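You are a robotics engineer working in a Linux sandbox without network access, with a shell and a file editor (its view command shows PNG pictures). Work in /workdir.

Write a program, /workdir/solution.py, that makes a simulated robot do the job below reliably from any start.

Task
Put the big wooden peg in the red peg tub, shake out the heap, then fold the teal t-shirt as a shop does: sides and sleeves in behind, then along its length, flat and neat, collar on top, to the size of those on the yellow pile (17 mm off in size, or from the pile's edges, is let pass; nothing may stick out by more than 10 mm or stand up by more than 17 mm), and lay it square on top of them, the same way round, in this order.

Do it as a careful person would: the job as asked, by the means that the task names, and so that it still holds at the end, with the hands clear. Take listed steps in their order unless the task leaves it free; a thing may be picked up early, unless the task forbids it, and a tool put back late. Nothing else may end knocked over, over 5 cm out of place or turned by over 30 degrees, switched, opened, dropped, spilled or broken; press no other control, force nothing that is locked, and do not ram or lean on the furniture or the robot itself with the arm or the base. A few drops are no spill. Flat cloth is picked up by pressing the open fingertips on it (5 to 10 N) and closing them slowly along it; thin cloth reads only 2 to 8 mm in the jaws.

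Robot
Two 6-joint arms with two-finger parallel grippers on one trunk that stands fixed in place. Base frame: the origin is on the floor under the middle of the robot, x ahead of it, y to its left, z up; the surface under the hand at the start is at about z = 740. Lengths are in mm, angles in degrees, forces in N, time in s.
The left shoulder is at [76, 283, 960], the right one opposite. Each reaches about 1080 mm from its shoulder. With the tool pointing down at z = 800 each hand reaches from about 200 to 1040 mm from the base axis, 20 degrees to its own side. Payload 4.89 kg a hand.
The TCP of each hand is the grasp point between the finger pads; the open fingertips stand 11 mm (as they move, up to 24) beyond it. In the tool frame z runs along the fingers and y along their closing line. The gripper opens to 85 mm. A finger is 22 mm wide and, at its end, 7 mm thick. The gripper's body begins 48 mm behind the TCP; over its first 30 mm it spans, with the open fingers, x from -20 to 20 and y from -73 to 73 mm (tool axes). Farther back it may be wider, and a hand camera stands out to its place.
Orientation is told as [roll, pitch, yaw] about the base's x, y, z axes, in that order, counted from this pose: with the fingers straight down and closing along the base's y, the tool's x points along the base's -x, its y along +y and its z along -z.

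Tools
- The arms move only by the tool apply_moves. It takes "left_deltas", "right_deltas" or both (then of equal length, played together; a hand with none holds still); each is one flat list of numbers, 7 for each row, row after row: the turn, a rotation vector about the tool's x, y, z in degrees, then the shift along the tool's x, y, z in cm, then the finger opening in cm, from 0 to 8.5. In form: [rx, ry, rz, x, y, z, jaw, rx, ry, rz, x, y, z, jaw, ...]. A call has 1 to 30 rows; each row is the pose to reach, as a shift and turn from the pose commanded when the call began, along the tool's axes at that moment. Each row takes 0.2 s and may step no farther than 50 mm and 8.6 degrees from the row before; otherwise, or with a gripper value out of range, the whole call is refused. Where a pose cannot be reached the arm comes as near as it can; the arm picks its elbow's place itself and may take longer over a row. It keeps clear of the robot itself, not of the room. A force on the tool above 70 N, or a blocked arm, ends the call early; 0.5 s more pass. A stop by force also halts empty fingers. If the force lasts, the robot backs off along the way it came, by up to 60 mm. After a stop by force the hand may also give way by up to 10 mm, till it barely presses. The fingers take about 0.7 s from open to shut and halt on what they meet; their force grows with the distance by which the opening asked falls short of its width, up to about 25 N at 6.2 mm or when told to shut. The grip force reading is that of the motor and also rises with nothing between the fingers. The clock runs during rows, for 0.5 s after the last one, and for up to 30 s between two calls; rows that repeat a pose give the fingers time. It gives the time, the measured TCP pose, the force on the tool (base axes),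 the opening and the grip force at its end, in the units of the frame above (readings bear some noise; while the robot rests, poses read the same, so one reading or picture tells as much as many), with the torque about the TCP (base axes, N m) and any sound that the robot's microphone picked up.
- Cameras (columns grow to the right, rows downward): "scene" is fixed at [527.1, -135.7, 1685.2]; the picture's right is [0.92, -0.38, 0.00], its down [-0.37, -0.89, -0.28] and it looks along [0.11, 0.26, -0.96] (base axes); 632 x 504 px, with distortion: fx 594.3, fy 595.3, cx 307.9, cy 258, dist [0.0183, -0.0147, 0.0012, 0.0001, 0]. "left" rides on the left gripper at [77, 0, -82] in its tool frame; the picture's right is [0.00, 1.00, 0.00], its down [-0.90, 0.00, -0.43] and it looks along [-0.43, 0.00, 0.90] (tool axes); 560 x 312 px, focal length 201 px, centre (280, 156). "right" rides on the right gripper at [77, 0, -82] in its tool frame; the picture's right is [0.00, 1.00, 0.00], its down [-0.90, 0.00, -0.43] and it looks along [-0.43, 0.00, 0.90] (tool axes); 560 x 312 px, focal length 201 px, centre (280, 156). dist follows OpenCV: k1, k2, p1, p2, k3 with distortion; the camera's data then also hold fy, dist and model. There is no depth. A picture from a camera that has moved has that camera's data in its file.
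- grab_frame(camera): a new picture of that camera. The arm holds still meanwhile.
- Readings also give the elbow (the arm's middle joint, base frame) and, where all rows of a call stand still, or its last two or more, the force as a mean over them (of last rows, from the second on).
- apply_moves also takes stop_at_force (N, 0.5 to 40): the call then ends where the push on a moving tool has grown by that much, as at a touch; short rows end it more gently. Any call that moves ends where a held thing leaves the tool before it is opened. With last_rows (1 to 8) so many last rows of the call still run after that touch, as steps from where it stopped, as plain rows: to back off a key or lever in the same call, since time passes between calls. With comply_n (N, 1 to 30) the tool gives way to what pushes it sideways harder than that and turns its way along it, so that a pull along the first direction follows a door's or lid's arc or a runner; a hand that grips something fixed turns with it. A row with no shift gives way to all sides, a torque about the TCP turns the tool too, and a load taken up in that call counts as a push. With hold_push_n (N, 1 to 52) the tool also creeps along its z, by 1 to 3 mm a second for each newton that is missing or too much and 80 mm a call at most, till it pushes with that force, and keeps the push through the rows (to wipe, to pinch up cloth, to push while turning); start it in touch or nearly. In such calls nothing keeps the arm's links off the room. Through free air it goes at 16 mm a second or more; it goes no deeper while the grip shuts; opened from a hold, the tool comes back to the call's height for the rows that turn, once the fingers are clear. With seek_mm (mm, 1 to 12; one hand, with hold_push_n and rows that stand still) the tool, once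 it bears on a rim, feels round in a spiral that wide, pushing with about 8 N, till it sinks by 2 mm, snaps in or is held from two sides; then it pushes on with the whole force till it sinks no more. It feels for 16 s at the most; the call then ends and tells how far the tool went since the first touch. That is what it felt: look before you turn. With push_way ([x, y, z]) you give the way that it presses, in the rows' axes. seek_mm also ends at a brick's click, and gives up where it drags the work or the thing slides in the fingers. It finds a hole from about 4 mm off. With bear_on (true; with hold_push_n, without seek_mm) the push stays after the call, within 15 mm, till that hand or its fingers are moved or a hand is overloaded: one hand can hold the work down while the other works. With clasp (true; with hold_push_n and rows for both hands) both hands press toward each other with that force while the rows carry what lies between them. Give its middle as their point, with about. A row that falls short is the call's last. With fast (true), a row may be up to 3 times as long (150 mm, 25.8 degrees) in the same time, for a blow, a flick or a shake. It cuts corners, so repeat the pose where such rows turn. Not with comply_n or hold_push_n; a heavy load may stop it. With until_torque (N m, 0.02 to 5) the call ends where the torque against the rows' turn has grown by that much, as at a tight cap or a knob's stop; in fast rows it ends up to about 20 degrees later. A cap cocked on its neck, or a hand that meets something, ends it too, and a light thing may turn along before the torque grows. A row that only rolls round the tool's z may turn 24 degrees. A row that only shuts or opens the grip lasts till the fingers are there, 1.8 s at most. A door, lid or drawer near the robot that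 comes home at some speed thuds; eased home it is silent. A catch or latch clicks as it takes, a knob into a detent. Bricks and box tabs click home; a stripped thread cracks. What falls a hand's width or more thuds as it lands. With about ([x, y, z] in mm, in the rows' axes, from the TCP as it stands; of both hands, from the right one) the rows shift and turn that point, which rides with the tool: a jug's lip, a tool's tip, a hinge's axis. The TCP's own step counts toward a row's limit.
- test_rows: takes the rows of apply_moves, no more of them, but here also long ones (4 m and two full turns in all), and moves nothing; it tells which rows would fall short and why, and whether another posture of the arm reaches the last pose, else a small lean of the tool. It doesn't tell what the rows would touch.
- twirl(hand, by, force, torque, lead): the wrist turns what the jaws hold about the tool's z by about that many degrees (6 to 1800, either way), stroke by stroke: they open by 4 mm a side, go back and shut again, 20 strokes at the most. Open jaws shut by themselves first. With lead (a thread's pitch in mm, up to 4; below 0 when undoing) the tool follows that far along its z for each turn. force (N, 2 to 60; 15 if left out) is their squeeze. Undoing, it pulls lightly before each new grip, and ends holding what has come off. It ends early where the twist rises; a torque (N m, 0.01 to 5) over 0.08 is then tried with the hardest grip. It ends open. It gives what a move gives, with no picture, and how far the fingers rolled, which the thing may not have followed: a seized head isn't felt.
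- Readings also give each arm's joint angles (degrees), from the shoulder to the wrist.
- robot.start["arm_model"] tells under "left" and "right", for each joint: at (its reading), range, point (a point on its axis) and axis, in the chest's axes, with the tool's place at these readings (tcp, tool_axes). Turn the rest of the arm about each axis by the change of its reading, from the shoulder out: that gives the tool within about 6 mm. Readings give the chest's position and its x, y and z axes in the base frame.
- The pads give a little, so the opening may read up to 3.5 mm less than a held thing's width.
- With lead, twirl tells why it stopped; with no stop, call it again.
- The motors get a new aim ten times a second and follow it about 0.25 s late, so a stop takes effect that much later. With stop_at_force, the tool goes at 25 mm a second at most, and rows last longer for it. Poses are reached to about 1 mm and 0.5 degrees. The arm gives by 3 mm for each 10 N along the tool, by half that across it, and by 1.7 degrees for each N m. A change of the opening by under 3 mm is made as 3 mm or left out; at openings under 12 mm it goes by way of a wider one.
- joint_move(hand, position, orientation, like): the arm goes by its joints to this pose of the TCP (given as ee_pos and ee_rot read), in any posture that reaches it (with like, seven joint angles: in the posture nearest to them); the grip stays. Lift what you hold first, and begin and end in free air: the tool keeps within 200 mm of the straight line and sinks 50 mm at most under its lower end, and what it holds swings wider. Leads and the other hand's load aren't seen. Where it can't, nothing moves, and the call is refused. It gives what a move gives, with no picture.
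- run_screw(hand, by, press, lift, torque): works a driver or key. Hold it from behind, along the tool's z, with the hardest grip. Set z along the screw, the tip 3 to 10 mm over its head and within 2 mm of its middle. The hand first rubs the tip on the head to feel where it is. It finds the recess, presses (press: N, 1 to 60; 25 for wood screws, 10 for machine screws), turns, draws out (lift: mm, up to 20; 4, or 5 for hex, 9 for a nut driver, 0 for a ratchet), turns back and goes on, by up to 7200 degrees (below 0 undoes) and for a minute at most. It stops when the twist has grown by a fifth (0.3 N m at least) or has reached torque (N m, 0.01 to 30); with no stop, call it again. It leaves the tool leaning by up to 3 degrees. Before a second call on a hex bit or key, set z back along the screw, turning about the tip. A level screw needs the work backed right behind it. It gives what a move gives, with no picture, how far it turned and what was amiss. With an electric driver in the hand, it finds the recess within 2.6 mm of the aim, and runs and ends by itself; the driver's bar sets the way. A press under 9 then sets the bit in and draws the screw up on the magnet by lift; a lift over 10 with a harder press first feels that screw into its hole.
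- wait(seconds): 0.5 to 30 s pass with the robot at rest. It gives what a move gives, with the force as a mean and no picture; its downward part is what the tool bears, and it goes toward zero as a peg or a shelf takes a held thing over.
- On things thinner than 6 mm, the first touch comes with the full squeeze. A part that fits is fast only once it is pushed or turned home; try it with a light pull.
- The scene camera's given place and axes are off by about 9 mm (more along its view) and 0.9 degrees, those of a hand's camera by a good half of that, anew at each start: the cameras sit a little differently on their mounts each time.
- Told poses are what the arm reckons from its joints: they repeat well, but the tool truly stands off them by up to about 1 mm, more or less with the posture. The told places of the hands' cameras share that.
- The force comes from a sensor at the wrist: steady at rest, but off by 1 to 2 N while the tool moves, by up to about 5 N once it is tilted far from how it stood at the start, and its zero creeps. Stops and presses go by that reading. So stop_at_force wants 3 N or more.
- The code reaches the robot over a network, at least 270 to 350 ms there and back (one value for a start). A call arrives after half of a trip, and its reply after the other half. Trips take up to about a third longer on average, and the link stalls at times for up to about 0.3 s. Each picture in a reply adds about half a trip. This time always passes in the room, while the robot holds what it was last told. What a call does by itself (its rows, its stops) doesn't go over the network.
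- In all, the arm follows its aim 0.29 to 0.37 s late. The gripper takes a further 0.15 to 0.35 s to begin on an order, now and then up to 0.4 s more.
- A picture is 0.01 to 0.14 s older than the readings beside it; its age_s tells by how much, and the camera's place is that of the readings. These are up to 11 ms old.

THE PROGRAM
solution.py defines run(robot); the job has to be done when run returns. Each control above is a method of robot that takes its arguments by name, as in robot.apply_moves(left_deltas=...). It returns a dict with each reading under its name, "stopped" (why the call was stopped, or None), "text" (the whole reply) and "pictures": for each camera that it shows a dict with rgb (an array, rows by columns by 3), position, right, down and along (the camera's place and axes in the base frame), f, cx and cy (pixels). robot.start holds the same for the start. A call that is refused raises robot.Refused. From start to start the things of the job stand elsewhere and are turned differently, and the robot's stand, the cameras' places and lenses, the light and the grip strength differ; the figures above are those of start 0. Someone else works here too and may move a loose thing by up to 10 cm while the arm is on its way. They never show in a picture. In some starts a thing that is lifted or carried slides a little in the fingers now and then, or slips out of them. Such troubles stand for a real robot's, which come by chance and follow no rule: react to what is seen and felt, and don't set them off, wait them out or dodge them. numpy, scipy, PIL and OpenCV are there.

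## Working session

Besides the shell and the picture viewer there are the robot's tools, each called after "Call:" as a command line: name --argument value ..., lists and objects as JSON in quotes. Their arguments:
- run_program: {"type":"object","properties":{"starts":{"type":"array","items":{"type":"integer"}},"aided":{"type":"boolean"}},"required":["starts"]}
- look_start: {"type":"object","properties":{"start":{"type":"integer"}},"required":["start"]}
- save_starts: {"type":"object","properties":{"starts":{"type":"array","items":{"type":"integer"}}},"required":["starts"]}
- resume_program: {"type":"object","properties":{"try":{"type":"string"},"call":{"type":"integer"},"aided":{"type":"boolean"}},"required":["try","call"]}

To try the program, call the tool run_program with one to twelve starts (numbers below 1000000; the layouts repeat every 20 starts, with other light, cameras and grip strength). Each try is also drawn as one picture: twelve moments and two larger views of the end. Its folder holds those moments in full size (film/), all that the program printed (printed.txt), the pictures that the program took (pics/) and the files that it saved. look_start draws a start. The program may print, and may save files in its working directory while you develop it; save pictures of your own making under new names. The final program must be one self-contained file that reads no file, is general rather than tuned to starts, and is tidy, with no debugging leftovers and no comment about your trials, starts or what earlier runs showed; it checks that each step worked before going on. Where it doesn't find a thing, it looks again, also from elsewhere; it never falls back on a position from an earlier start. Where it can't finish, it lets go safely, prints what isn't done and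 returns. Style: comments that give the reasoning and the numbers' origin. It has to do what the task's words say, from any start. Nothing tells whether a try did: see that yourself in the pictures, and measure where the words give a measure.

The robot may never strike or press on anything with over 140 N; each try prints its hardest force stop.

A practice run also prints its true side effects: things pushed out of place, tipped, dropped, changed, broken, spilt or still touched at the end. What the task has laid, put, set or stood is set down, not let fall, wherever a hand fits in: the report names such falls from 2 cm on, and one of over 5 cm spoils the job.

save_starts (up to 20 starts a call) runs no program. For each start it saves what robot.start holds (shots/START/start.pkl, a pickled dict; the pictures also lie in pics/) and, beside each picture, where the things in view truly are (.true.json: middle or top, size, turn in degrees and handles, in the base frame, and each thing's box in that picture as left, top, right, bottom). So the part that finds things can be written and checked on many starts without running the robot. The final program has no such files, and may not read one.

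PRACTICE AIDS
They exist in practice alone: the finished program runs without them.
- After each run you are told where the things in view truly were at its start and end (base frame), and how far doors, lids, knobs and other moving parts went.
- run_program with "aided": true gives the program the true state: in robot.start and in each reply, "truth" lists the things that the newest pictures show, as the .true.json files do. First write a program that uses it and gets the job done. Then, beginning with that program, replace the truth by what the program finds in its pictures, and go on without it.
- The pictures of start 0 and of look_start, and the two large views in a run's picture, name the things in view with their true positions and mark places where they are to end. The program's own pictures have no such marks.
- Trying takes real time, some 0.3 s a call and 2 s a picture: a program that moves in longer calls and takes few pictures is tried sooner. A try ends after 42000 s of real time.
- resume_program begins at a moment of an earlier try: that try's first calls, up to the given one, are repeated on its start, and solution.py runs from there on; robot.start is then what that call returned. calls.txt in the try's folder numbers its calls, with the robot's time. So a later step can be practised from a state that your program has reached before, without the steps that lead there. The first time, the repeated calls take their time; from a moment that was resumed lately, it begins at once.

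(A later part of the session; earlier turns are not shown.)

```bash
cd /workdir; cat dev/core.py
```

```text
import math
from dataclasses import dataclass, field, replace
from functools import cached_property
from itertools import combinations, product

import cv2
import numpy as np
from scipy import ndimage, optimize
from scipy.spatial.transform import Rotation

HANDS = ("left", "right")
SIDE = {"left": 1.0, "right": -1.0}          # sign of y on each hand's own side
OTHER = {"left": "right", "right": "left"}


class Failed(Exception):
    """A step that cannot be finished."""


class Mishap(Failed):
    """The shirt did not do as meant; it can be spread out and folded anew."""


# ---------------------------------------------------------------- geometry

def vec(*values):
    return np.array(values, float)


def unit(v):
    return np.asarray(v, float) / max(np.linalg.norm(v), 1e-9)


def heading(degrees):
    return vec(math.cos(math.radians(degrees)), math.sin(math.radians(degrees)))


def bearing(v):
    return math.degrees(math.atan2(v[1], v[0]))


def cross(a, b):
    return vec(a[1] * b[2] - a[2] * b[1], a[2] * b[0] - a[0] * b[2], a[0] * b[1] - a[1] * b[0])


def left_of(v):
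    return vec(-v[1], v[0])


def wrap(angle, period=360.0):
    return (angle + period / 2) % period - period / 2


def at(xy, z):
    return vec(xy[0], xy[1], z)


# ---------------------------------------------------------------- the arms

FINGERS_DOWN = np.diag([-1.0, 1.0, -1.0])    # tool axes at roll = pitch = yaw = 0
TIP = 24.0                                   # shut fingertips beyond the TCP


@dataclass(frozen=True)
class Pose:
    """A hand's pose, told by the place of its shut fingertips.

    yaw is not wrapped, so that the wrist turns the way that is meant. lean is
    the level direction in which the fingers point, its length in degrees.
    """
    tip: np.ndarray
    yaw: float = 0.0
    lean: np.ndarray = field(default_factory=lambda: np.zeros(2))
    jaw: float = 85.0

    @cached_property
    def axes(self):
        tilt = cv2.Rodrigues(np.radians([self.lean[1], -self.lean[0], 0.0]))[0]
        return tilt @ cv2.Rodrigues(np.radians([0.0, 0.0, self.yaw]))[0] @ FINGERS_DOWN

    @property
    def tcp(self):
        return self.tip - TIP * self.axes[:, 2]

    def but(self, **changes):
        return replace(self, **changes)

    def shifted(self, *shift):
        return self.but(tip=self.tip + vec(*shift))

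    def toward(self, goal, t):
        return Pose(self.tip + t * (goal.tip - self.tip), self.yaw + t * (goal.yaw - self.yaw),
                    self.lean + t * (goal.lean - self.lean), goal.jaw)


# Link lengths, read off robot.start["arm_model"].
SHOULDER = vec(60.0, 420.0, 960.0)           # the left arm's; the right one mirrors it
UPPER_ARM, FOREARM, WRIST_OFFSET, WRIST_LINK, WRIST_TO_TCP = 425.0, 392.0, 134.0, 100.0, 242.0
STRETCH = UPPER_ARM + FOREARM - 8.0          # a fully stretched elbow is slow and inexact
FOLDED = 230.0                               # nearer than this, the wrist is over the trunk
MOST_LEAN = 55.0                             # beyond this the gripper's body comes down to the fingertips' level
ARM_GAP = 58.0                               # the robot stops arms that are 45 mm apart by this model


def arm_links(hand, pose):
    """The arm as capsules (end, end, radius), or None if it cannot take the pose."""
    mirror = vec(1.0, SIDE[hand], 1.0)
    axes = pose.axes * mirror[:, None]
    tcp, along = pose.tcp * mirror, axes[:, 2]
    wrist3 = tcp - WRIST_TO_TCP * along
    out = (wrist3 - SHOULDER)[:2]
    if np.linalg.norm(out) < 2 * WRIST_OFFSET:
        return None
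    forward = at(heading(bearing(out) + math.degrees(math.asin(WRIST_OFFSET / np.linalg.norm(out)))), 0)
    across = at(left_of(forward), 0)
    link = unit(cross(along, across))
    wrist2 = wrist3 - WRIST_LINK * link
    wrist1 = wrist2 + WRIST_OFFSET * across
    span = np.linalg.norm(wrist1 - SHOULDER)
    last_joint = math.degrees(math.atan2(-axes[:, 0] @ cross(link, along), -axes[:, 0] @ link))
    last_joint = SIDE[hand] * pose.yaw + wrap(last_joint - SIDE[hand] * pose.yaw)
    if not FOLDED < span <= STRETCH or abs(last_joint) > 168:
        return None
    line = (wrist1 - SHOULDER) / span
    foot = (span ** 2 + UPPER_ARM ** 2 - FOREARM ** 2) / (2 * span)
    elbow = SHOULDER + foot * line + math.sqrt(UPPER_ARM ** 2 - foot ** 2) * cross(line, across)
    camera = tcp + axes @ vec(77, 0, -82)
    capsules = [(SHOULDER - WRIST_OFFSET * across, elbow - WRIST_OFFSET * across, 58),
                (elbow, wrist1, 45), (wrist1 + 15 * across, wrist2, 45),
                (wrist2 - 15 * link, wrist3, 45), (wrist3 - 15 * along, tcp - 100 * along, 45),
                (tcp - 60 * along - 45 * axes[:, 1], tcp - 60 * along + 45 * axes[:, 1], 24),
                (tcp - 95 * along, camera, 24)]
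    capsules += [(tcp - 40 * along + finger, tcp + 10 * along + finger, 14)
                 for finger in (axes[:, 1] * (pose.jaw / 2 + 6) * side for side in (1, -1))]
    return [(a * mirror, b * mirror, radius) for a, b, radius in capsules]


def arm_clearance(poses):
    """The gap between the two arms; far below zero if one cannot take its pose."""
    balls = []
    for hand in HANDS:
        links = arm_links(hand, poses[hand])
        if links is None:
            return -1000.0
        balls.append(np.array([[*(a + t * (b - a)), radius] for a, b, radius in links
                               for t in np.linspace(0, 1, 2 + int(np.linalg.norm(b - a) / 30))]))
    left, right = balls
    gaps = np.linalg.norm(left[:, None, :3] - right[None, :, :3], axis=2) - left[:, 3:] - right[:, 3]
    return float(gaps.min())


def within_reach(hand, pose, way=None):
    """The pose, leaning as little more as is needed to reach it: radially, or only along way."""
    outward = pose.tip[:2] - SHOULDER[:2] * vec(1, SIDE[hand])
    sign = 1 if np.linalg.norm(outward) > 600 else -1       # away from the shoulder if far, else toward it
    way = sign * (unit(outward) if way is None else unit(way) * math.copysign(1, np.dot(way, outward)))
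    for extra in range(0, 72):
        leaning = pose.but(lean=pose.lean + extra * way)
        if arm_links(hand, leaning):
            return leaning
    raise Mishap(f"the {hand} hand cannot reach {np.round(pose.tip)}")


def keep_apart(poses, last=None):
    """Both hands' poses, with their leans changed as little as keeps the arms apart and in reach.

    Along a path the search starts from the last poses' leans, so that the arms stay on their sides of each other.
    """
    def cost(trial):
        return (sum(np.sum((pose.lean - poses[hand].lean) ** 2) + 40 * max(np.linalg.norm(pose.lean) - MOST_LEAN, 0) ** 2
                    for hand, pose in trial.items()) + 300 * max(ARM_GAP + 2 - arm_clearance(trial), 0))

    best = {hand: within_reach(hand, poses[hand].but(lean=(last or poses)[hand].lean)) for hand in HANDS}
    least = cost(best)
    for step in (8, 3):
        while least > 0:
            trials = [{**best, hand: best[hand].but(lean=best[hand].lean + step * heading(way))}
                      for hand in HANDS for way in range(0, 360, 45)]
            costs = [cost(trial) for trial in trials]
            if min(costs) >= least:
                break
            best, least = trials[np.argmin(costs)], min(costs)
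    return best


def path_apart(legs, start):
    """Legs for both hands, each changed by keep_apart."""
    path = [start]
    for leg in legs:
        path.append(keep_apart(leg, path[-1]))
    return path[1:]


def wrist_yaw(yaw, near, turn=0.0, most=135.0):
    """Of the yaws that give the same closing line, the one nearest to near that the wrist can take and turn on from."""
    yaws = wrap(yaw, 180) + vec(-180, 0, 180)
    return float(min(yaws, key=lambda y: abs(y - near) + 20 * max(0, abs(y) - most, abs(y + turn) - most)))


def hand_points(pose):
    """Corners of the fingers, the gripper's body and the camera, the fingertips' four first."""
    finger = pose.jaw / 2
    sections = ((4, 11, finger + 7), (20, 11, finger + 10), (38, 13, finger + 16), (55, 15, finger + 30), (72, 20, 70))
    corners = [(x * a, y * b, -back) for back, x, y in sections for a in (1, -1) for b in (1, -1)]
    corners += [(97, y, -back) for y in (-22, 22) for back in (90, 120)]
    return pose.tip + np.array(corners) @ pose.axes.T


class Arms:
    """Moves the hands through poses in the base frame."""

    def __init__(self, robot):
        self.robot, self.reply, self.pose = robot, robot.start, {}
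        for hand in HANDS:
            self.pose[hand] = self.measured(hand, Pose(np.zeros(3)))

    def measured(self, hand, like):
        turn = Rotation.from_euler("xyz", self.reply[hand + "_ee_rot"], degrees=True)
        along = turn.apply([0.0, 0.0, -1.0])
        lean = unit(along[:2]) * math.degrees(math.acos(np.clip(-along[2], -1, 1)))
        spin = Rotation.from_rotvec([-lean[1], lean[0], 0.0], degrees=True) * turn
        yaw = like.yaw + wrap(spin.as_rotvec(degrees=True)[2] - like.yaw)
        return Pose(vec(*self.reply[hand + "_ee_pos"]) + TIP * along, yaw, lean, like.jaw)

    def force(self, hand):
        return vec(*self.reply[hand + "_wrist_force"])

    def gap(self, hand):
        return self.reply[hand + "_finger_gap"]

    def play(self, rows, **options):
        """Plays one pose a row for each hand; tells whether the rows ran to their end."""
        count = max(len(path) for path in rows.values())
        for first in range(0, count, 30):
            deltas, last = {}, {}
            for hand, path in rows.items():
                axes, origin, numbers = self.pose[hand].axes, self.pose[hand].tcp, []
                for k in range(first, min(count, first + 30)):
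                    last[hand] = pose = path[min(k, len(path) - 1)]
                    numbers += [*Rotation.from_matrix(axes.T @ pose.axes).as_rotvec(degrees=True),
                                *(axes.T @ (pose.tcp - origin) / 10), pose.jaw / 10]
                deltas[hand + "_deltas"] = [float(x) for x in numbers]
            self.reply = self.robot.apply_moves(**deltas, **options)
            arrived = not self.reply["stopped"]
            for hand, goal in last.items():
                arrived &= self.note_pose(hand, goal, free=not options.keys() & {"hold_push_n", "stop_at_force"})
            if not arrived:
                log("  not arrived:", self.reply["stopped"], [l for l in self.reply["text"].split("\n") if ":" not in l[:45]], {h: (np.round(g.tip), np.round(self.pose[h].tip)) for h, g in last.items()})  # DEV
                return False
        return True

    def note_pose(self, hand, goal, free):
        """Keeps track of the commanded pose, from which the next rows count."""
        now = self.measured(hand, goal)
        twist = angle_between(now, goal)
        load = np.linalg.norm(self.force(hand))
        if twist < 1.0 + 0.3 * load:
            now = goal.but(tip=now.tip)
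        if load > 3:            # the arm gives by 0.3 mm a newton along the tool, by half that across
            along = now.axes[:, 2]
            now = now.but(tip=now.tip - 0.15 * (self.force(hand) + (self.force(hand) @ along) * along))
        self.pose[hand] = now
        return not free or (np.linalg.norm(now.tip - goal.tip) < 12 and twist < 6)

    def rows(self, legs, step=45.0, turn=8.0):
        """Rows through legs (each: hand -> pose) on straight lines, both hands in time."""
        now = {hand: self.pose[hand] for leg in legs for hand in leg}
        rows = {hand: [pose] for hand, pose in now.items()}
        for leg in legs:
            goal = {**now, **{hand: within_reach(hand, pose) for hand, pose in leg.items()}}
            for point in between(now, goal, step, turn):
                point = {hand: within_reach(hand, pose) for hand, pose in point.items()}
                for row in between({hand: path[-1] for hand, path in rows.items()}, point, step + 3, turn + 0.4):
                    for hand in rows:
                        rows[hand].append(row[hand])
            now = goal
        return {hand: path[1:] for hand, path in rows.items()}

    def move(self, *legs, step=45.0, turn=8.0, **options):
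        return self.play(self.rows(legs, step, turn), **options)

    def travel(self, goal, *then):
        """Goes through free air to goal, by a way that keeps the arms apart, and on through further legs."""
        now = dict(self.pose)
        goal = {**now, **{hand: within_reach(hand, pose) for hand, pose in goal.items()}}
        wide = lambda poses: {hand: pose.shifted(-40, SIDE[hand] * 130, 0) for hand, pose in poses.items()}
        enough = min(ARM_GAP, arm_clearance(now), arm_clearance(goal)) - 4
        best = (-np.inf, None)
        over = lambda hand: [{hand: now[hand].shifted(0, SIDE[hand] * 200, 100)}, {OTHER[hand]: goal[OTHER[hand]]},
                             {hand: goal[hand].shifted(0, 0, 100)}, goal]
        for route in ([goal], *([{hand: goal[hand]}, goal] for hand in HANDS), [wide(now), wide(goal), goal], *map(over, HANDS)):
            rows = self.rows(route)
            gap = min(arm_clearance(dict(zip(rows, row))) for row in zip(*rows.values()))
            best = max(best, (gap, route), key=lambda entry: entry[0])
            if gap >= enough:
                break
        return self.move(*best[1], *then)


def between(start, goal, step, turn):
    """Evenly spaced rows from start to goal, none longer than step (mm) and turn (degrees)."""
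    count = 1
    for hand, a in start.items():
        b = goal[hand]
        swing = math.hypot(b.yaw - a.yaw, np.linalg.norm(b.lean - a.lean))
        way = np.linalg.norm(b.tip - a.tip) + TIP * math.radians(np.linalg.norm(b.lean - a.lean))
        count = max(count, math.ceil(way / step), math.ceil(swing / turn))
    while True:
        rows = [{hand: a.toward(goal[hand], k / count) for hand, a in start.items()} for k in range(count + 1)]
        if all(angle_between(a[hand], b[hand]) <= turn for a, b in zip(rows, rows[1:]) for hand in start):
            return rows[1:]
        count += 1


def angle_between(a, b):
    return math.degrees(math.acos(np.clip((np.trace(a.axes.T @ b.axes) - 1) / 2, -1, 1)))
```

```bash
cd /workdir; cat dev/camera.py dev/find.py dev/cloth.py
```

```text
# ---------------------------------------------------------------- the cameras

CAMERA_ON_TOOL = vec(77.0, 0.0, -82.0)       # from the robot's data sheet
FREE_ROWS = 178                              # the fingers never reach above this picture row


@dataclass(frozen=True)
class Picture:
    """A hand camera's picture; the rows of axes are its right, down and viewing direction."""
    rgb: np.ndarray
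    position: np.ndarray
    axes: np.ndarray
    focal: float
    centre: np.ndarray
    free: np.ndarray                         # where the hand itself is not in the way

    @classmethod
    def of(cls, data, jaw):
        rgb = np.asarray(data["rgb"])
        rows, columns = np.indices(rgb.shape[:2])
        gap = np.abs(columns - data["cx"]) < 0.85 * jaw - 16        # between the open fingers
        free = (rows < FREE_ROWS) | (gap & (rows < 280))
        return cls(rgb, vec(*data["position"]), np.array([data[k] for k in ("right", "down", "along")], float),
                   data["f"], vec(data["cx"], data["cy"]), free.astype(np.uint8))

    def corrected(self, mount):
        """The picture with its camera turned (degrees) and shifted (mm) on its mount."""
        turn = Rotation.from_rotvec(mount[:3], degrees=True).as_matrix()
        return replace(self, position=self.position + mount[3:] @ self.axes, axes=turn @ self.axes)

    def pixels(self, points):
        seen = (points - self.position) @ self.axes.T
        return self.centre + self.focal * seen[..., :2] / np.maximum(seen[..., 2:], 1e-3)


@dataclass(frozen=True)
class Grid:
    """A level raster: rows run along axis, columns to its left."""
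    middle: np.ndarray
    half: tuple
    z: float
    step: float = 2.0
    axis: np.ndarray = field(default_factory=lambda: vec(1, 0))

    @property
    def shape(self):
        return tuple(2 * int(h / self.step) + 1 for h in self.half)

    def place(self, cells):
        """Base x, y of (row, column) cells."""
        offset = (np.asarray(cells, float) - (vec(*self.shape) - 1) / 2) * self.step
        return self.middle + offset[..., :1] * self.axis + offset[..., 1:] * left_of(self.axis)

    def cell(self, places):
        offset = (np.asarray(places, float) - self.middle) @ np.array([self.axis, left_of(self.axis)]).T
        return offset / self.step + (vec(*self.shape) - 1) / 2

    def view(self, picture):
        """The picture as seen from straight above, and where that is valid."""
        corner, below, beside = (at(p, self.z) for p in self.place([(0, 0), (1, 0), (0, 1)]))
        lens = np.array([[picture.focal, 0, picture.centre[0]], [0, picture.focal, picture.centre[1]], [0, 0, 1]])
        warp = lens @ picture.axes @ np.array([beside - corner, below - corner, corner - picture.position]).T
        size, (rows, columns) = self.shape[::-1], np.ogrid[:self.shape[0], :self.shape[1]]
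        rgb = cv2.warpPerspective(picture.rgb, warp, size, flags=cv2.INTER_LINEAR | cv2.WARP_INVERSE_MAP,
                                  borderMode=cv2.BORDER_REPLICATE)
        free = cv2.warpPerspective(picture.free, warp, size, flags=cv2.INTER_NEAREST | cv2.WARP_INVERSE_MAP)
        ahead = warp[2, 0] * columns + warp[2, 1] * rows + warp[2, 2] > 0
        return rgb.astype(np.float32), (free > 0) & ahead


def blur(image, sigma):
    return cv2.GaussianBlur(np.asarray(image, np.float32), (0, 0), sigma)


def texture(rgb):
    """Local contrast as a grey picture, the same whatever the camera's gain."""
    light = np.log(rgb.sum(axis=2) + 30)
    return np.clip(128 + 400 * (blur(light, 0.8) - blur(light, 6)), 0, 255).astype(np.uint8)


def track(first, second, valid):
    """Cells (row, column) that show the same corner in two top views."""
    valid = cv2.erode(valid.astype(np.uint8), np.ones((17, 17), np.uint8))
    a = cv2.goodFeaturesToTrack(first, 60, 0.03, 9, mask=valid, blockSize=7)
    if a is None:
        return np.zeros((0, 2)), np.zeros((0, 2))
    b = cv2.calcOpticalFlowPyrLK(first, second, a, None, winSize=(15, 15), maxLevel=2)[0]
    back = cv2.calcOpticalFlowPyrLK(second, first, b, None, winSize=(15, 15), maxLevel=2)[0]
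    a, b, back = a[:, 0], b[:, 0], back[:, 0]
    patch = lambda image, p: cv2.getRectSubPix(image, (15, 15), (float(p[0]), float(p[1])))
    good = [np.linalg.norm(p - r) < 0.4 and
            cv2.matchTemplate(patch(first, p), patch(second, q), cv2.TM_CCOEFF_NORMED)[0, 0] > 0.85
            for p, q, r in zip(a, b, back)]
    return a[good, ::-1], b[good, ::-1]


def calibrate(shots, table):
    """Each hand camera's turn and shift on its mount, from (hand, picture) pairs.

    Corners are matched in top views of the table and of the floor. The true
    mounts make the two sight lines of each corner meet, and those of floor
    corners meet at z = 0.
    """
    matches = []
    for grid in (Grid(vec(700, 0), (400, 700), table + 8), Grid(vec(100, 0), (700, 1200), 0.0, 5.0)):
        views = [(texture(rgb), valid) for rgb, valid in (grid.view(picture) for _, picture in shots)]
        for i, j in combinations(range(len(shots)), 2):
            for cells in zip(*track(views[i][0], views[j][0], views[i][1] & views[j][1])):
                rays = [shots[k][1].axes @ unit(at(p, grid.z) - shots[k][1].position)
                        for k, p in zip((i, j), grid.place(cells))]
                matches.append(((i, j), rays, grid.z == 0))
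    if len(matches) < 50:
        return {hand: np.zeros(6) for hand in HANDS}
    index, rays, on_floor = (np.array(column) for column in zip(*matches))
    typical = np.tile([0.3] * 3 + [3.0] * 3, 2)         # data sheet: 0.5 degrees and 5 mm in all

    def misses(mounts):
        pictures = [picture.corrected(mounts.reshape(2, 6)[HANDS.index(hand)]) for hand, picture in shots]
        origin = np.array([p.position for p in pictures])[index]
        way = np.einsum("nki,nkij->nkj", rays, np.array([p.axes for p in pictures])[index])
        base = origin[:, 1] - origin[:, 0]
        normal = np.cross(way[:, 0] + way[:, 1], base)
        normal /= np.linalg.norm(normal, axis=1, keepdims=True)
        skew = np.sum((way[:, 0] - way[:, 1]) * normal, axis=1)
        foot = (origin - way * origin[..., 2:] / way[..., 2:])[on_floor]
        apart = np.sum((foot[:, 0] - foot[:, 1]) * np.cross(normal[on_floor], [0, 0, 1]), axis=1)
        angles = np.r_[skew, apart / np.linalg.norm(foot - origin[on_floor], axis=2).mean(axis=1)]
        return np.r_[angles * shots[0][1].focal / 0.3, mounts / typical]      # corners are good to 0.3 px

    mounts = np.zeros(12)
    for scale in (4.0, 1.0):
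        mounts = optimize.least_squares(misses, mounts, loss="cauchy", f_scale=scale, x_scale=typical,
                                        max_nfev=15).x
    log("calibrated", len(index), int(on_floor.sum()), np.round(np.median(np.abs(misses(mounts))) * 0.3, 2), np.round(mounts, 2))  # DEV
    return dict(zip(HANDS, mounts.reshape(2, 6)))


# ---------------------------------------------------------------- finding things

def top_view(pictures, grid):
    """A mosaic in which each cell comes from the nearest camera that sees it, and where one does."""
    places = grid.place(np.indices(grid.shape).transpose(1, 2, 0))
    mosaic, nearest = np.zeros((*grid.shape, 3), np.float32), np.full(grid.shape, np.inf)
    for picture in pictures:
        rgb, valid = grid.view(picture)
        offset = places - picture.position[:2]
        distance = offset[..., 0] ** 2 + offset[..., 1] ** 2 + (picture.position[2] - grid.z) ** 2
        better = valid & (distance < nearest)
        if better.any():
            # The cameras' gains differ by up to a factor of two.
            mosaic[better] = rgb[better] * 110 / max(np.percentile(picture.rgb[:FREE_ROWS:4, ::4, 1], 70), 20)
            nearest[better] = distance[better]
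    return mosaic, np.isfinite(nearest)


def tints(rgb):
    """Two colour ratios that hardly change with the light: red over green, and green over red and blue.

    Measured: wood 0.3 and 0.1, teal -0.5 and 0.5, yellow 0.2 and 0.5, red 0.7 and -0.4.
    The tests below split the differences.
    """
    red, green, blue = np.log(blur(rgb, 0.7) + 4).transpose(2, 0, 1)
    return red - green, 2 * green - red - blue


def is_teal(rgb):
    warm, green = tints(rgb)
    return (warm < -0.1) & (green > 0.2)


def is_yellow(rgb):
    warm, green = tints(rgb)
    return (warm > 0) & (green > 0.31)


def is_red(rgb):
    warm, green = tints(rgb)
    return (warm > 0.35) & (green < -0.17)


def is_wood(rgb):
    """Tells wood from the red tub, even where that shines."""
    return tints(rgb)[1] > -0.05


def largest_patch(mask):
    """The largest connected part of a mask, with its holes filled."""
    labels, count = ndimage.label(ndimage.binary_opening(mask))
    if not count:
        return np.zeros_like(mask)
    return ndimage.binary_fill_holes(labels == 1 + np.argmax(np.bincount(labels.ravel())[1:]))


@dataclass(frozen=True)
class Box:
    """An upright box, or just a frame: u runs along axis, v to its left."""
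    centre: np.ndarray
    axis: np.ndarray
    length: float = 0.0
    width: float = 0.0
    top: float = 0.0

    @classmethod
    def around(cls, points, top=0.0):
        centre, (a, b), angle = cv2.minAreaRect(points.astype(np.float32))
        return cls(vec(*centre), heading(angle + (0 if a > b else 90)), max(a, b), min(a, b), top)

    def local(self, points):
        return (np.asarray(points)[..., :2] - self.centre) @ np.array([self.axis, left_of(self.axis)]).T

    def place(self, u, v):
        return self.centre + u * self.axis + v * left_of(self.axis)

    def distance(self, points):
        """How far points (x, y, z) lie outside the box; negative inside."""
        beyond = np.c_[np.abs(self.local(points)) - (self.length / 2, self.width / 2), points[:, 2] - self.top]
        return np.linalg.norm(np.maximum(beyond, 0), axis=1) + np.minimum(beyond.max(axis=1), 0)


def find_box(pictures, grid, colour, least_area):
    """The box round the largest patch of a colour, or None."""
    rgb, seen = top_view(pictures, grid)
    cells = np.argwhere(largest_patch(colour(rgb) & seen))
    if len(cells) * grid.step ** 2 < least_area:
        return None
    return Box.around(grid.place(cells), grid.z)


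def collar_end(pictures, pile):
    """The pile with its axis pointing to the collar, whose ring shows darker than plain cloth."""
    grid = Grid(pile.centre, (pile.length / 2 - 22, pile.width / 4), pile.top, axis=pile.axis)
    light = np.log(top_view(pictures, grid)[0].sum(axis=2) + 30)
    lines = np.abs(blur(light, 1.5) - blur(light, 7))
    third = len(lines) // 3
    return pile if lines[-third:].mean() > lines[:third].mean() else replace(pile, axis=-pile.axis)


PEG_LENGTH, PEG_WIDTH, PEG_HEIGHT = 90.0, 18.0, 16.0


def peg_pattern(angle, step):
    """How a peg looks from above: a light bar, slit open at its tail, in its own shadow."""
    grid = Grid(np.zeros(2), (54, 54), 0.0, step / 3)
    u, v = np.moveaxis(Box(np.zeros(2), heading(angle)).local(grid.place(np.indices(grid.shape).T).transpose(1, 0, 2)), -1, 0)
    bar = (np.abs(u) < PEG_LENGTH / 2) & (np.abs(v) < PEG_WIDTH / 2)
    wood = bar & (np.abs(v) > -0.17 * (u + 3))
    pattern = np.where(wood, 0.4, -blur(bar, 21 / step))
    return blur(pattern, 3)[::3, ::3]


def find_peg(pictures, grid, angles=range(0, 360, 8)):
    """The best match of a peg as (correlation, box)."""
    rgb, seen = top_view(pictures, grid)
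    light = np.log(rgb.sum(axis=2) + 30)
    plain = seen & ~is_teal(rgb)
    smooth = blur(light * plain, 20 / grid.step) / (blur(plain, 20 / grid.step) + 1e-6)
    light = np.clip(np.where(plain, light - smooth, 0), -0.5, 0.5).astype(np.float32)
    # A little added grain keeps unseen, blank areas from matching.
    light += np.random.default_rng(0).normal(0, 0.03, light.shape).astype(np.float32)
    best = (-1.0, None)
    for angle in angles:
        pattern = peg_pattern(angle - bearing(grid.axis), grid.step)
        _, score, _, (column, row) = cv2.minMaxLoc(cv2.matchTemplate(light, pattern, cv2.TM_CCOEFF_NORMED))
        if score > best[0]:
            centre = grid.place(vec(row, column) + (len(pattern) - 1) / 2)
            best = (score, Box(centre, heading(angle), PEG_LENGTH, PEG_WIDTH, grid.z))
    return best


def find_front_edge(pictures, table):
    """The table's near edge as a frame that points onto the table.

    It is the line with the sharpest change of colour that has plain wood just beyond it.
    """
    best = (-np.inf, None)
    for angle in range(-8, 9, 2):
        grid = Grid(vec(500, 0), (320, 450), table, 3.0, heading(angle))
        total, count = np.zeros(grid.shape[0] - 2), np.zeros(grid.shape[0] - 2)
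        for picture in pictures:
            rgb, valid = grid.view(picture)
            logs = np.log(rgb + 10)
            valid = valid[2:] & valid[:-2]
            total += (np.minimum(np.abs(logs[2:] - logs[:-2]).sum(axis=2), 0.5) * valid).sum(axis=1)
            count += valid.sum(axis=1)
        change = total / (count + 50)
        for row in range(len(change) - 12):
            score = change[row] - change[row + 3:row + 12].mean()
            if score > best[0]:
                best = (score, Box(grid.place((row + 1, (grid.shape[1] - 1) / 2)), grid.axis))
    return best[1]


# ---------------------------------------------------------------- reading the shirt

BODY_WIDTH, SHIRT_LENGTH, SLEEVE_SPAN = 306.0, 435.0, 470.0     # of the shirt lying flat


class Cloth:
    """The teal shirt's outline as seen from above."""

    def __init__(self, pictures, grid):
        self.grid = grid
        self.rgb, seen = top_view(pictures, grid)
        teal = is_teal(self.rgb) & seen
        self.area = teal.sum() * grid.step ** 2
        if self.area < 5000:
            self.area = 0
            return
        # The white sun on its front is 2 to 3 times as bright as the cloth, and has at most 1.25 times
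        # as much red as blue; the pale board has 1.4 times.
        light = self.rgb.sum(axis=2)
        sun = (~teal & (light > 1.7 * np.median(light[teal])) & (self.rgb[..., 0] < 1.32 * self.rgb[..., 2])
               & (ndimage.distance_transform_edt(~teal) < 26 / grid.step))
        self.mask = largest_patch(teal | ndimage.binary_dilation(sun, iterations=2))
        self.face_up = largest_patch(sun & self.mask).sum() * grid.step ** 2 > 200      # the whole disc has 2100 mm2
        self.print_area = largest_patch(sun & self.mask).sum() * grid.step ** 2  # DEV
        self.whole = not (ndimage.binary_dilation(self.mask) & ~ndimage.binary_erosion(seen)).any()
        rim = cv2.findContours(self.mask.astype(np.uint8), cv2.RETR_EXTERNAL, cv2.CHAIN_APPROX_NONE)[0][0]
        rim = ndimage.gaussian_filter1d(grid.place(rim[:, 0, ::-1]), 1.0, axis=0, mode="wrap")
        way = np.r_[0, np.cumsum(np.linalg.norm(np.diff(rim, axis=0), axis=1))]
        self.points = np.stack([np.interp(np.arange(0, way[-1], 2.0), way, xy) for xy in rim.T], axis=1)
        self.middle = (self.points.min(axis=0) + self.points.max(axis=0)) / 2

    def covers(self, places):
        cells = np.moveaxis(self.grid.cell(places), -1, 0)
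        return ndimage.map_coordinates(self.mask, cells, order=0)

    def share(self, frame, us, vs):
        """Which part of a rectangle in a frame is covered."""
        u, v = np.meshgrid(np.arange(*us, 5.0), np.arange(*vs, 5.0))
        return self.covers(frame.place(u[..., None], v[..., None])).mean()

    def corners(self):
        """Outward corners as (place, direction, sharpness); a right angle has a sharpness of 15."""
        bulge = self.points - (np.roll(self.points, 11, axis=0) + np.roll(self.points, -11, axis=0)) / 2
        sharpness = np.linalg.norm(bulge, axis=1) * self.covers(self.points - bulge)
        peaks = (sharpness > 6) & (sharpness == ndimage.maximum_filter1d(sharpness, 21, mode="wrap"))
        return [(self.points[k], unit(bulge[k]), sharpness[k]) for k in np.flatnonzero(peaks)]

    def corner_pairs(self, hem=None):
        """Pairs of corners, first those most likely to be the sleeves: sharp, far apart and in line with the hem."""
        def merit(pair):
            (a, _, sharp_a), (b, _, sharp_b) = pair
            return np.linalg.norm(a - b) + 4 * (sharp_a + sharp_b) - (abs((a - b) @ hem.axis) if hem else 0)

        return sorted(combinations(self.corners(), 2), key=merit, reverse=True)

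    def hem(self, expected):
        """The hem, if it lies open, as a frame that points to the collar.

        It is the straight edge between two corners behind which the cloth is one body wide.
        A side can look much the same, so the expected direction of the collar decides close calls.
        """
        best = (0.75, None)
        for (a, _, _), (b, _, _) in self.corner_pairs():
            width, axis = np.linalg.norm(a - b), left_of(unit(a - b))
            hem = Box((a + b) / 2, axis if axis @ (self.middle - a) > 0 else -axis, width=width)
            if 250 < width < 325 and hem.local(self.points)[:, 0].min() > -28:
                beside = max(self.share(hem, (20, 110), vs) for vs in ((-205, -175), (175, 205)))
                score = (min(self.share(hem, us, (-130, 131)) for us in ((18, 45), (45, 150)))
                         - beside - abs(width - 292) / 300 + 0.15 * (hem.axis @ expected))
                best = max(best, (score, hem), key=lambda entry: entry[0])
        return best[1]

    def neck(self, frame):
        """The middle between the collar's tips, given a frame whose u runs from the collar to the hem.

        The tips are the ends of the convex hull's edge that bridges the neck.
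        """
        local = frame.local(self.points)
        hull = cv2.approxPolyDP(cv2.convexHull(local.astype(np.float32)), 1.5, True)[:, 0]
        middle = (local[:, 0].min() + local[:, 0].max()) / 2
        for a, b in zip(hull, np.roll(hull, 1, axis=0)):
            if a[0] < middle and a[1] * b[1] <= 0 and 75 < np.linalg.norm(a - b) < 135:
                return frame.place(*(a + b) / 2)
        return None

    def edge(self, frame, side, start, end):
        """The outermost point (u, distance from the middle line) on one side, between two values of u."""
        local = frame.local(self.points) * (1, side)
        local = local[(local[:, 0] >= start) & (local[:, 0] <= end)]
        return local[np.argmax(local[:, 1])] if len(local) else vec(start, 0)

    def end(self, frame, v):
        """The largest u of the cloth, in a strip as wide as a finger."""
        local = frame.local(self.points)
        return local[np.abs(local[:, 1] - v) < 11, 0].max(initial=-40)

    def sides(self, frame, us):
        """How far the cloth reaches to the left and to the right of the middle line, at each value of u."""
        return np.array([[self.edge(frame, side, u - 8, u + 8)[1] for u in us] for side in (1, -1)])

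    def centred(self, frame, start, end):
        """The frame, shifted and turned onto the cloth's middle line between two values of u."""
        us = np.linspace(start, end, 12)
        left, right = self.sides(frame, us)
        slope, offset = np.polyfit(us, (left - right) / 2, 1)
        return Box(frame.place(0, offset), heading(bearing(frame.axis) + math.degrees(slope)), width=np.mean(left + right))

    def flat_shirt(self, hem):
        """The shirt's frame, from the neck to the hem, if it lies spread out and face down."""
        neck = self.neck(Box(hem.centre, -hem.axis))
        if neck is None or self.face_up:
            return None
        shirt = Box(neck, unit(hem.centre - neck), np.linalg.norm(hem.centre - neck))
        body = np.array([[self.edge(shirt, side, u, u + 10)[1] for side in (1, -1)] for u in range(210, 391, 30)])
        shoulders = [self.edge(shirt, side, 40, 90)[1] for side in (1, -1)]
        log("flat?", round(shirt.length), body.round().T.tolist(), np.round(shoulders), round(bearing(shirt.axis), 1), round(bearing(-hem.axis), 1))  # DEV
        spread = (abs(shirt.length - SHIRT_LENGTH) < 30 and body.sum(axis=1).mean() > BODY_WIDTH - 14
                  and body.min() > BODY_WIDTH / 2 - 20 and min(shoulders) > BODY_WIDTH / 2 - 5)
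        return shirt if spread else None
```

```bash
cd /workdir; ls runs | tail -30; cat dev/lg.sh dev/maps.py dev/hm.py dev/off.py
```

```text
015_start167
015_start169
015_start171
015_start173
015_start176
015_start177
016_start181
016_start182
016_start183
016_start186
016_start187
016_start188
016_start189
016_start190
016_start191
016_start192
016_start196
016_start197
017_start200
017_start202
017_start203
017_start204
017_start205
017_start207
017_start209
017_start212
017_start213
017_start214
017_start216
017_start217
#!/bin/bash
# usage: lg.sh run_dir [from to]: compact log
sed -E "s/'own_corners.*'top_z'/top/; s/, 'corners.*//; s/np.float64//g; s/array//g; s/; the commanded pose now lies on the row's line, as far along as the tool got//; s/\[\"(left|right) joints allow[^]]*\]\"[^]]*\]//; s/the force on the tool changed by as much as was asked/touch/; s/, length=0.0//; s/, top=0.0//; s/([0-9]\.[0-9])[0-9]+/\1/g; s/\.0([], ])/\1/g; s/, /,/g" $1/log.txt | sed -n "${2:-1},${3:-999}p" | cut -c1-${W:-230}
# maps.py run_prefix starts(comma) [cols width]: one row of cropped maps per start
import sys,glob,os,cv2,numpy as np
def crop(f,half):
    im=cv2.imread(f); t=(im[...,1].astype(int)-im[...,2]>12).astype(np.uint8); t=cv2.morphologyEx(t,cv2.MORPH_OPEN,np.ones((5,5)))
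    n,l,st,ce=cv2.connectedComponentsWithStats(t); k=1+np.argmax(st[1:,4]) if n>1 else 0
    sc=1.5 if im.shape[0]>450 else 1.0; h=int(half/sc)
    o=cv2.getRectSubPix(im,(2*h,2*h),(float(st[k,0]+st[k,2]/2),float(st[k,1]+st[k,3]/2)))
    return o
if __name__=='__main__':
    pre,ss=sys.argv[1],sys.argv[2].split(','); pat=sys.argv[3] if len(sys.argv)>3 else ''; w=int(sys.argv[4]) if len(sys.argv)>4 else 200; half=int(sys.argv[5]) if len(sys.argv)>5 else 270; cols=int(sys.argv[6]) if len(sys.argv)>6 else 0
    import re; rows=[]
    for s in ss:
        r=[]
        for f in sorted(glob.glob(f'/workdir/runs/{pre}_start{s}/map*.png')):
            if re.search(pat,os.path.basename(f)):
                im=cv2.resize(crop(f,half),(w,w),interpolation=cv2.INTER_AREA if w<2*half/1.5 else cv2.INTER_CUBIC); cv2.putText(im,s+' '+os.path.basename(f)[3:-4],(3,12),0,0.4,(0,255,255),1); r.append(im)
        rows.append(r)
    if cols: a=sum(rows,[]); rows=[a[i:i+cols] for i in range(0,len(a),cols)]
    n=max(map(len,rows)); cv2.imwrite('/workdir/v/a.png',np.vstack([np.hstack(r+[np.zeros((w,w,3),np.uint8)]*(n-len(r))) for r in rows]))
# hm.py PRE starts [tag]: stereo height maps (over the pile top) of the last check pictures
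import sys; sys.path.insert(0,'/workdir/dev')
exec(open('/workdir/dev/off.py').read())
import re
pre,ss=sys.argv[1],sys.argv[2].split(','); tag=sys.argv[3] if len(sys.argv)>3 else 'check'
tiles=[]
for s in ss:
    run=f'/workdir/runs/{pre}_start{s}'
    fs=sorted(glob.glob(f'{run}/[0-9]*_{tag}_*.png'))[-4:]
    if not fs: continue
    pics=[K(f) for f in fs]
    t=open(run+'/log.txt').read(); line=[l for l in t.split('\n') if l.startswith('survey')][0]
    m=re.findall(r'centre=array\(\[([^\]]*)\]\), axis=array\(\[([^\]]*)\]\)',line)[2]
    c=np.array([float(x) for x in m[0].split(',')]); pos=np.array([p.position[:2] for p in pics]); 
    ax=unit(pos[1]-pos[0]+pos[2]-pos[3]); c=pos.mean(0)
    g=Grid(c,(135,125),800,1.5,ax)
    h,q=sweep(pics,g,np.arange(785,862,1.5),win=6)
    rgb=np.zeros(g.shape+(3,)); 
    # ortho picture at the measured heights
    cells=np.stack(np.indices(g.shape),-1); P3=np.dstack([g.place(cells),ndimage.median_filter(h,7)])
    d=np.array([np.linalg.norm(P3[...,:2]-p.position[:2],axis=2) for p in pics]).argmin(0)
    for k,p in enumerate(pics):
        px=p.pixels(P3).astype(np.float32); v=cv2.remap(p.rgb,px[...,0],px[...,1],cv2.INTER_LINEAR); rgb[d==k]=v[d==k]
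    teal=ndimage.binary_erosion(ndimage.binary_fill_holes(is_teal(rgb.astype(np.float32))),iterations=4)
    hm=ndimage.median_filter(h,5)-791
    print(s,'pct 10/50/90/99',np.percentile(hm[teal],[10,50,90,99]).round(),'true top',json.load(open(fs[-1][:-3]+'json'))['tee']['top_z']-791)
    a=hcol(hm,0,60); a[~ndimage.binary_dilation(teal,iterations=4)]//=4
    im=np.vstack([bgr(rgb,1.0),a]); im=cv2.resize(im,None,fx=1.4,fy=1.4); cv2.putText(im,s,(3,14),0,0.5,(0,255,255),1); tiles.append(im)
n=6
rows=[np.hstack(tiles[i:i+n]+[tiles[0]*0]*(n-len(tiles[i:i+n]) if len(tiles)>n else 0)) for i in range(0,len(tiles),n)]
cv2.imwrite('/workdir/v/a.png',np.vstack(rows))
import sys,glob,json,os,time,pickle; sys.path.insert(0,'/workdir/dev')
import lib0
from lib0 import sheet
for f in ('core','camera','find','cloth'):
    if os.path.exists(f'/workdir/dev/{f}.py'): exec(open(f'/workdir/dev/{f}.py').read())
def log(*a): print(*a)
np.set_printoptions(suppress=True,linewidth=200)
RUNS=sorted(glob.glob('/workdir/runs/01[01]_start*'),key=lambda s:s[-3:])
def P(run,tag,hand,jaw=85,mounts=None):
    d=lib0.load(f'{run}/{tag}_{hand}.png'); p=Picture.of(d,jaw)
    return p if mounts is None else p.corrected(mounts[hand])
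def TR(run,tag,hand): return json.load(open(f'{run}/{tag}_{hand}.json'))['truth']
def bgr(rgb,gain=None):
    g=110/max(np.median(rgb[...,0]),1) if gain is None else gain
    return np.clip(rgb[::-1,::-1,::-1]*g*1.3,0,255).astype(np.uint8).copy()
def K(f):
    d=lib0.load(f); return Picture.of(d,d['jaw']).corrected(d['mount'])
def sweep(pics,grid,zs,win=7,pairs=None):
    cost=[]
    for z in zs:
        vs=[]
        for p in pics:
            rgb,ok=replace(grid,z=z).view(p); L=np.log(rgb.sum(2)+20); L=blur(L,0.7/grid.step)-blur(L,4/grid.step); vs.append((L,ok))
        s=0; n=1e-6
        for i,j in pairs or combinations(range(len(pics)),2):
            a,b=vs[i][0],vs[j][0]; ok=vs[i][1]&vs[j][1]; w=win/grid.step
            a=np.tanh(a/0.03); b=np.tanh(b/0.03)
            s=s+ok*blur(a*b,w)/np.sqrt(blur(a*a,w)*blur(b*b,w)+1e-9); n=n+ok
        cost.append(s/n)
    cost=np.array(cost); return np.array(zs)[cost.argmax(0)],cost.max(0)
def hcol(h,lo,hi): return cv2.applyColorMap(np.clip((h[::-1,::-1]-lo)*255/(hi-lo),0,255).astype(np.uint8),cv2.COLORMAP_TURBO)
```

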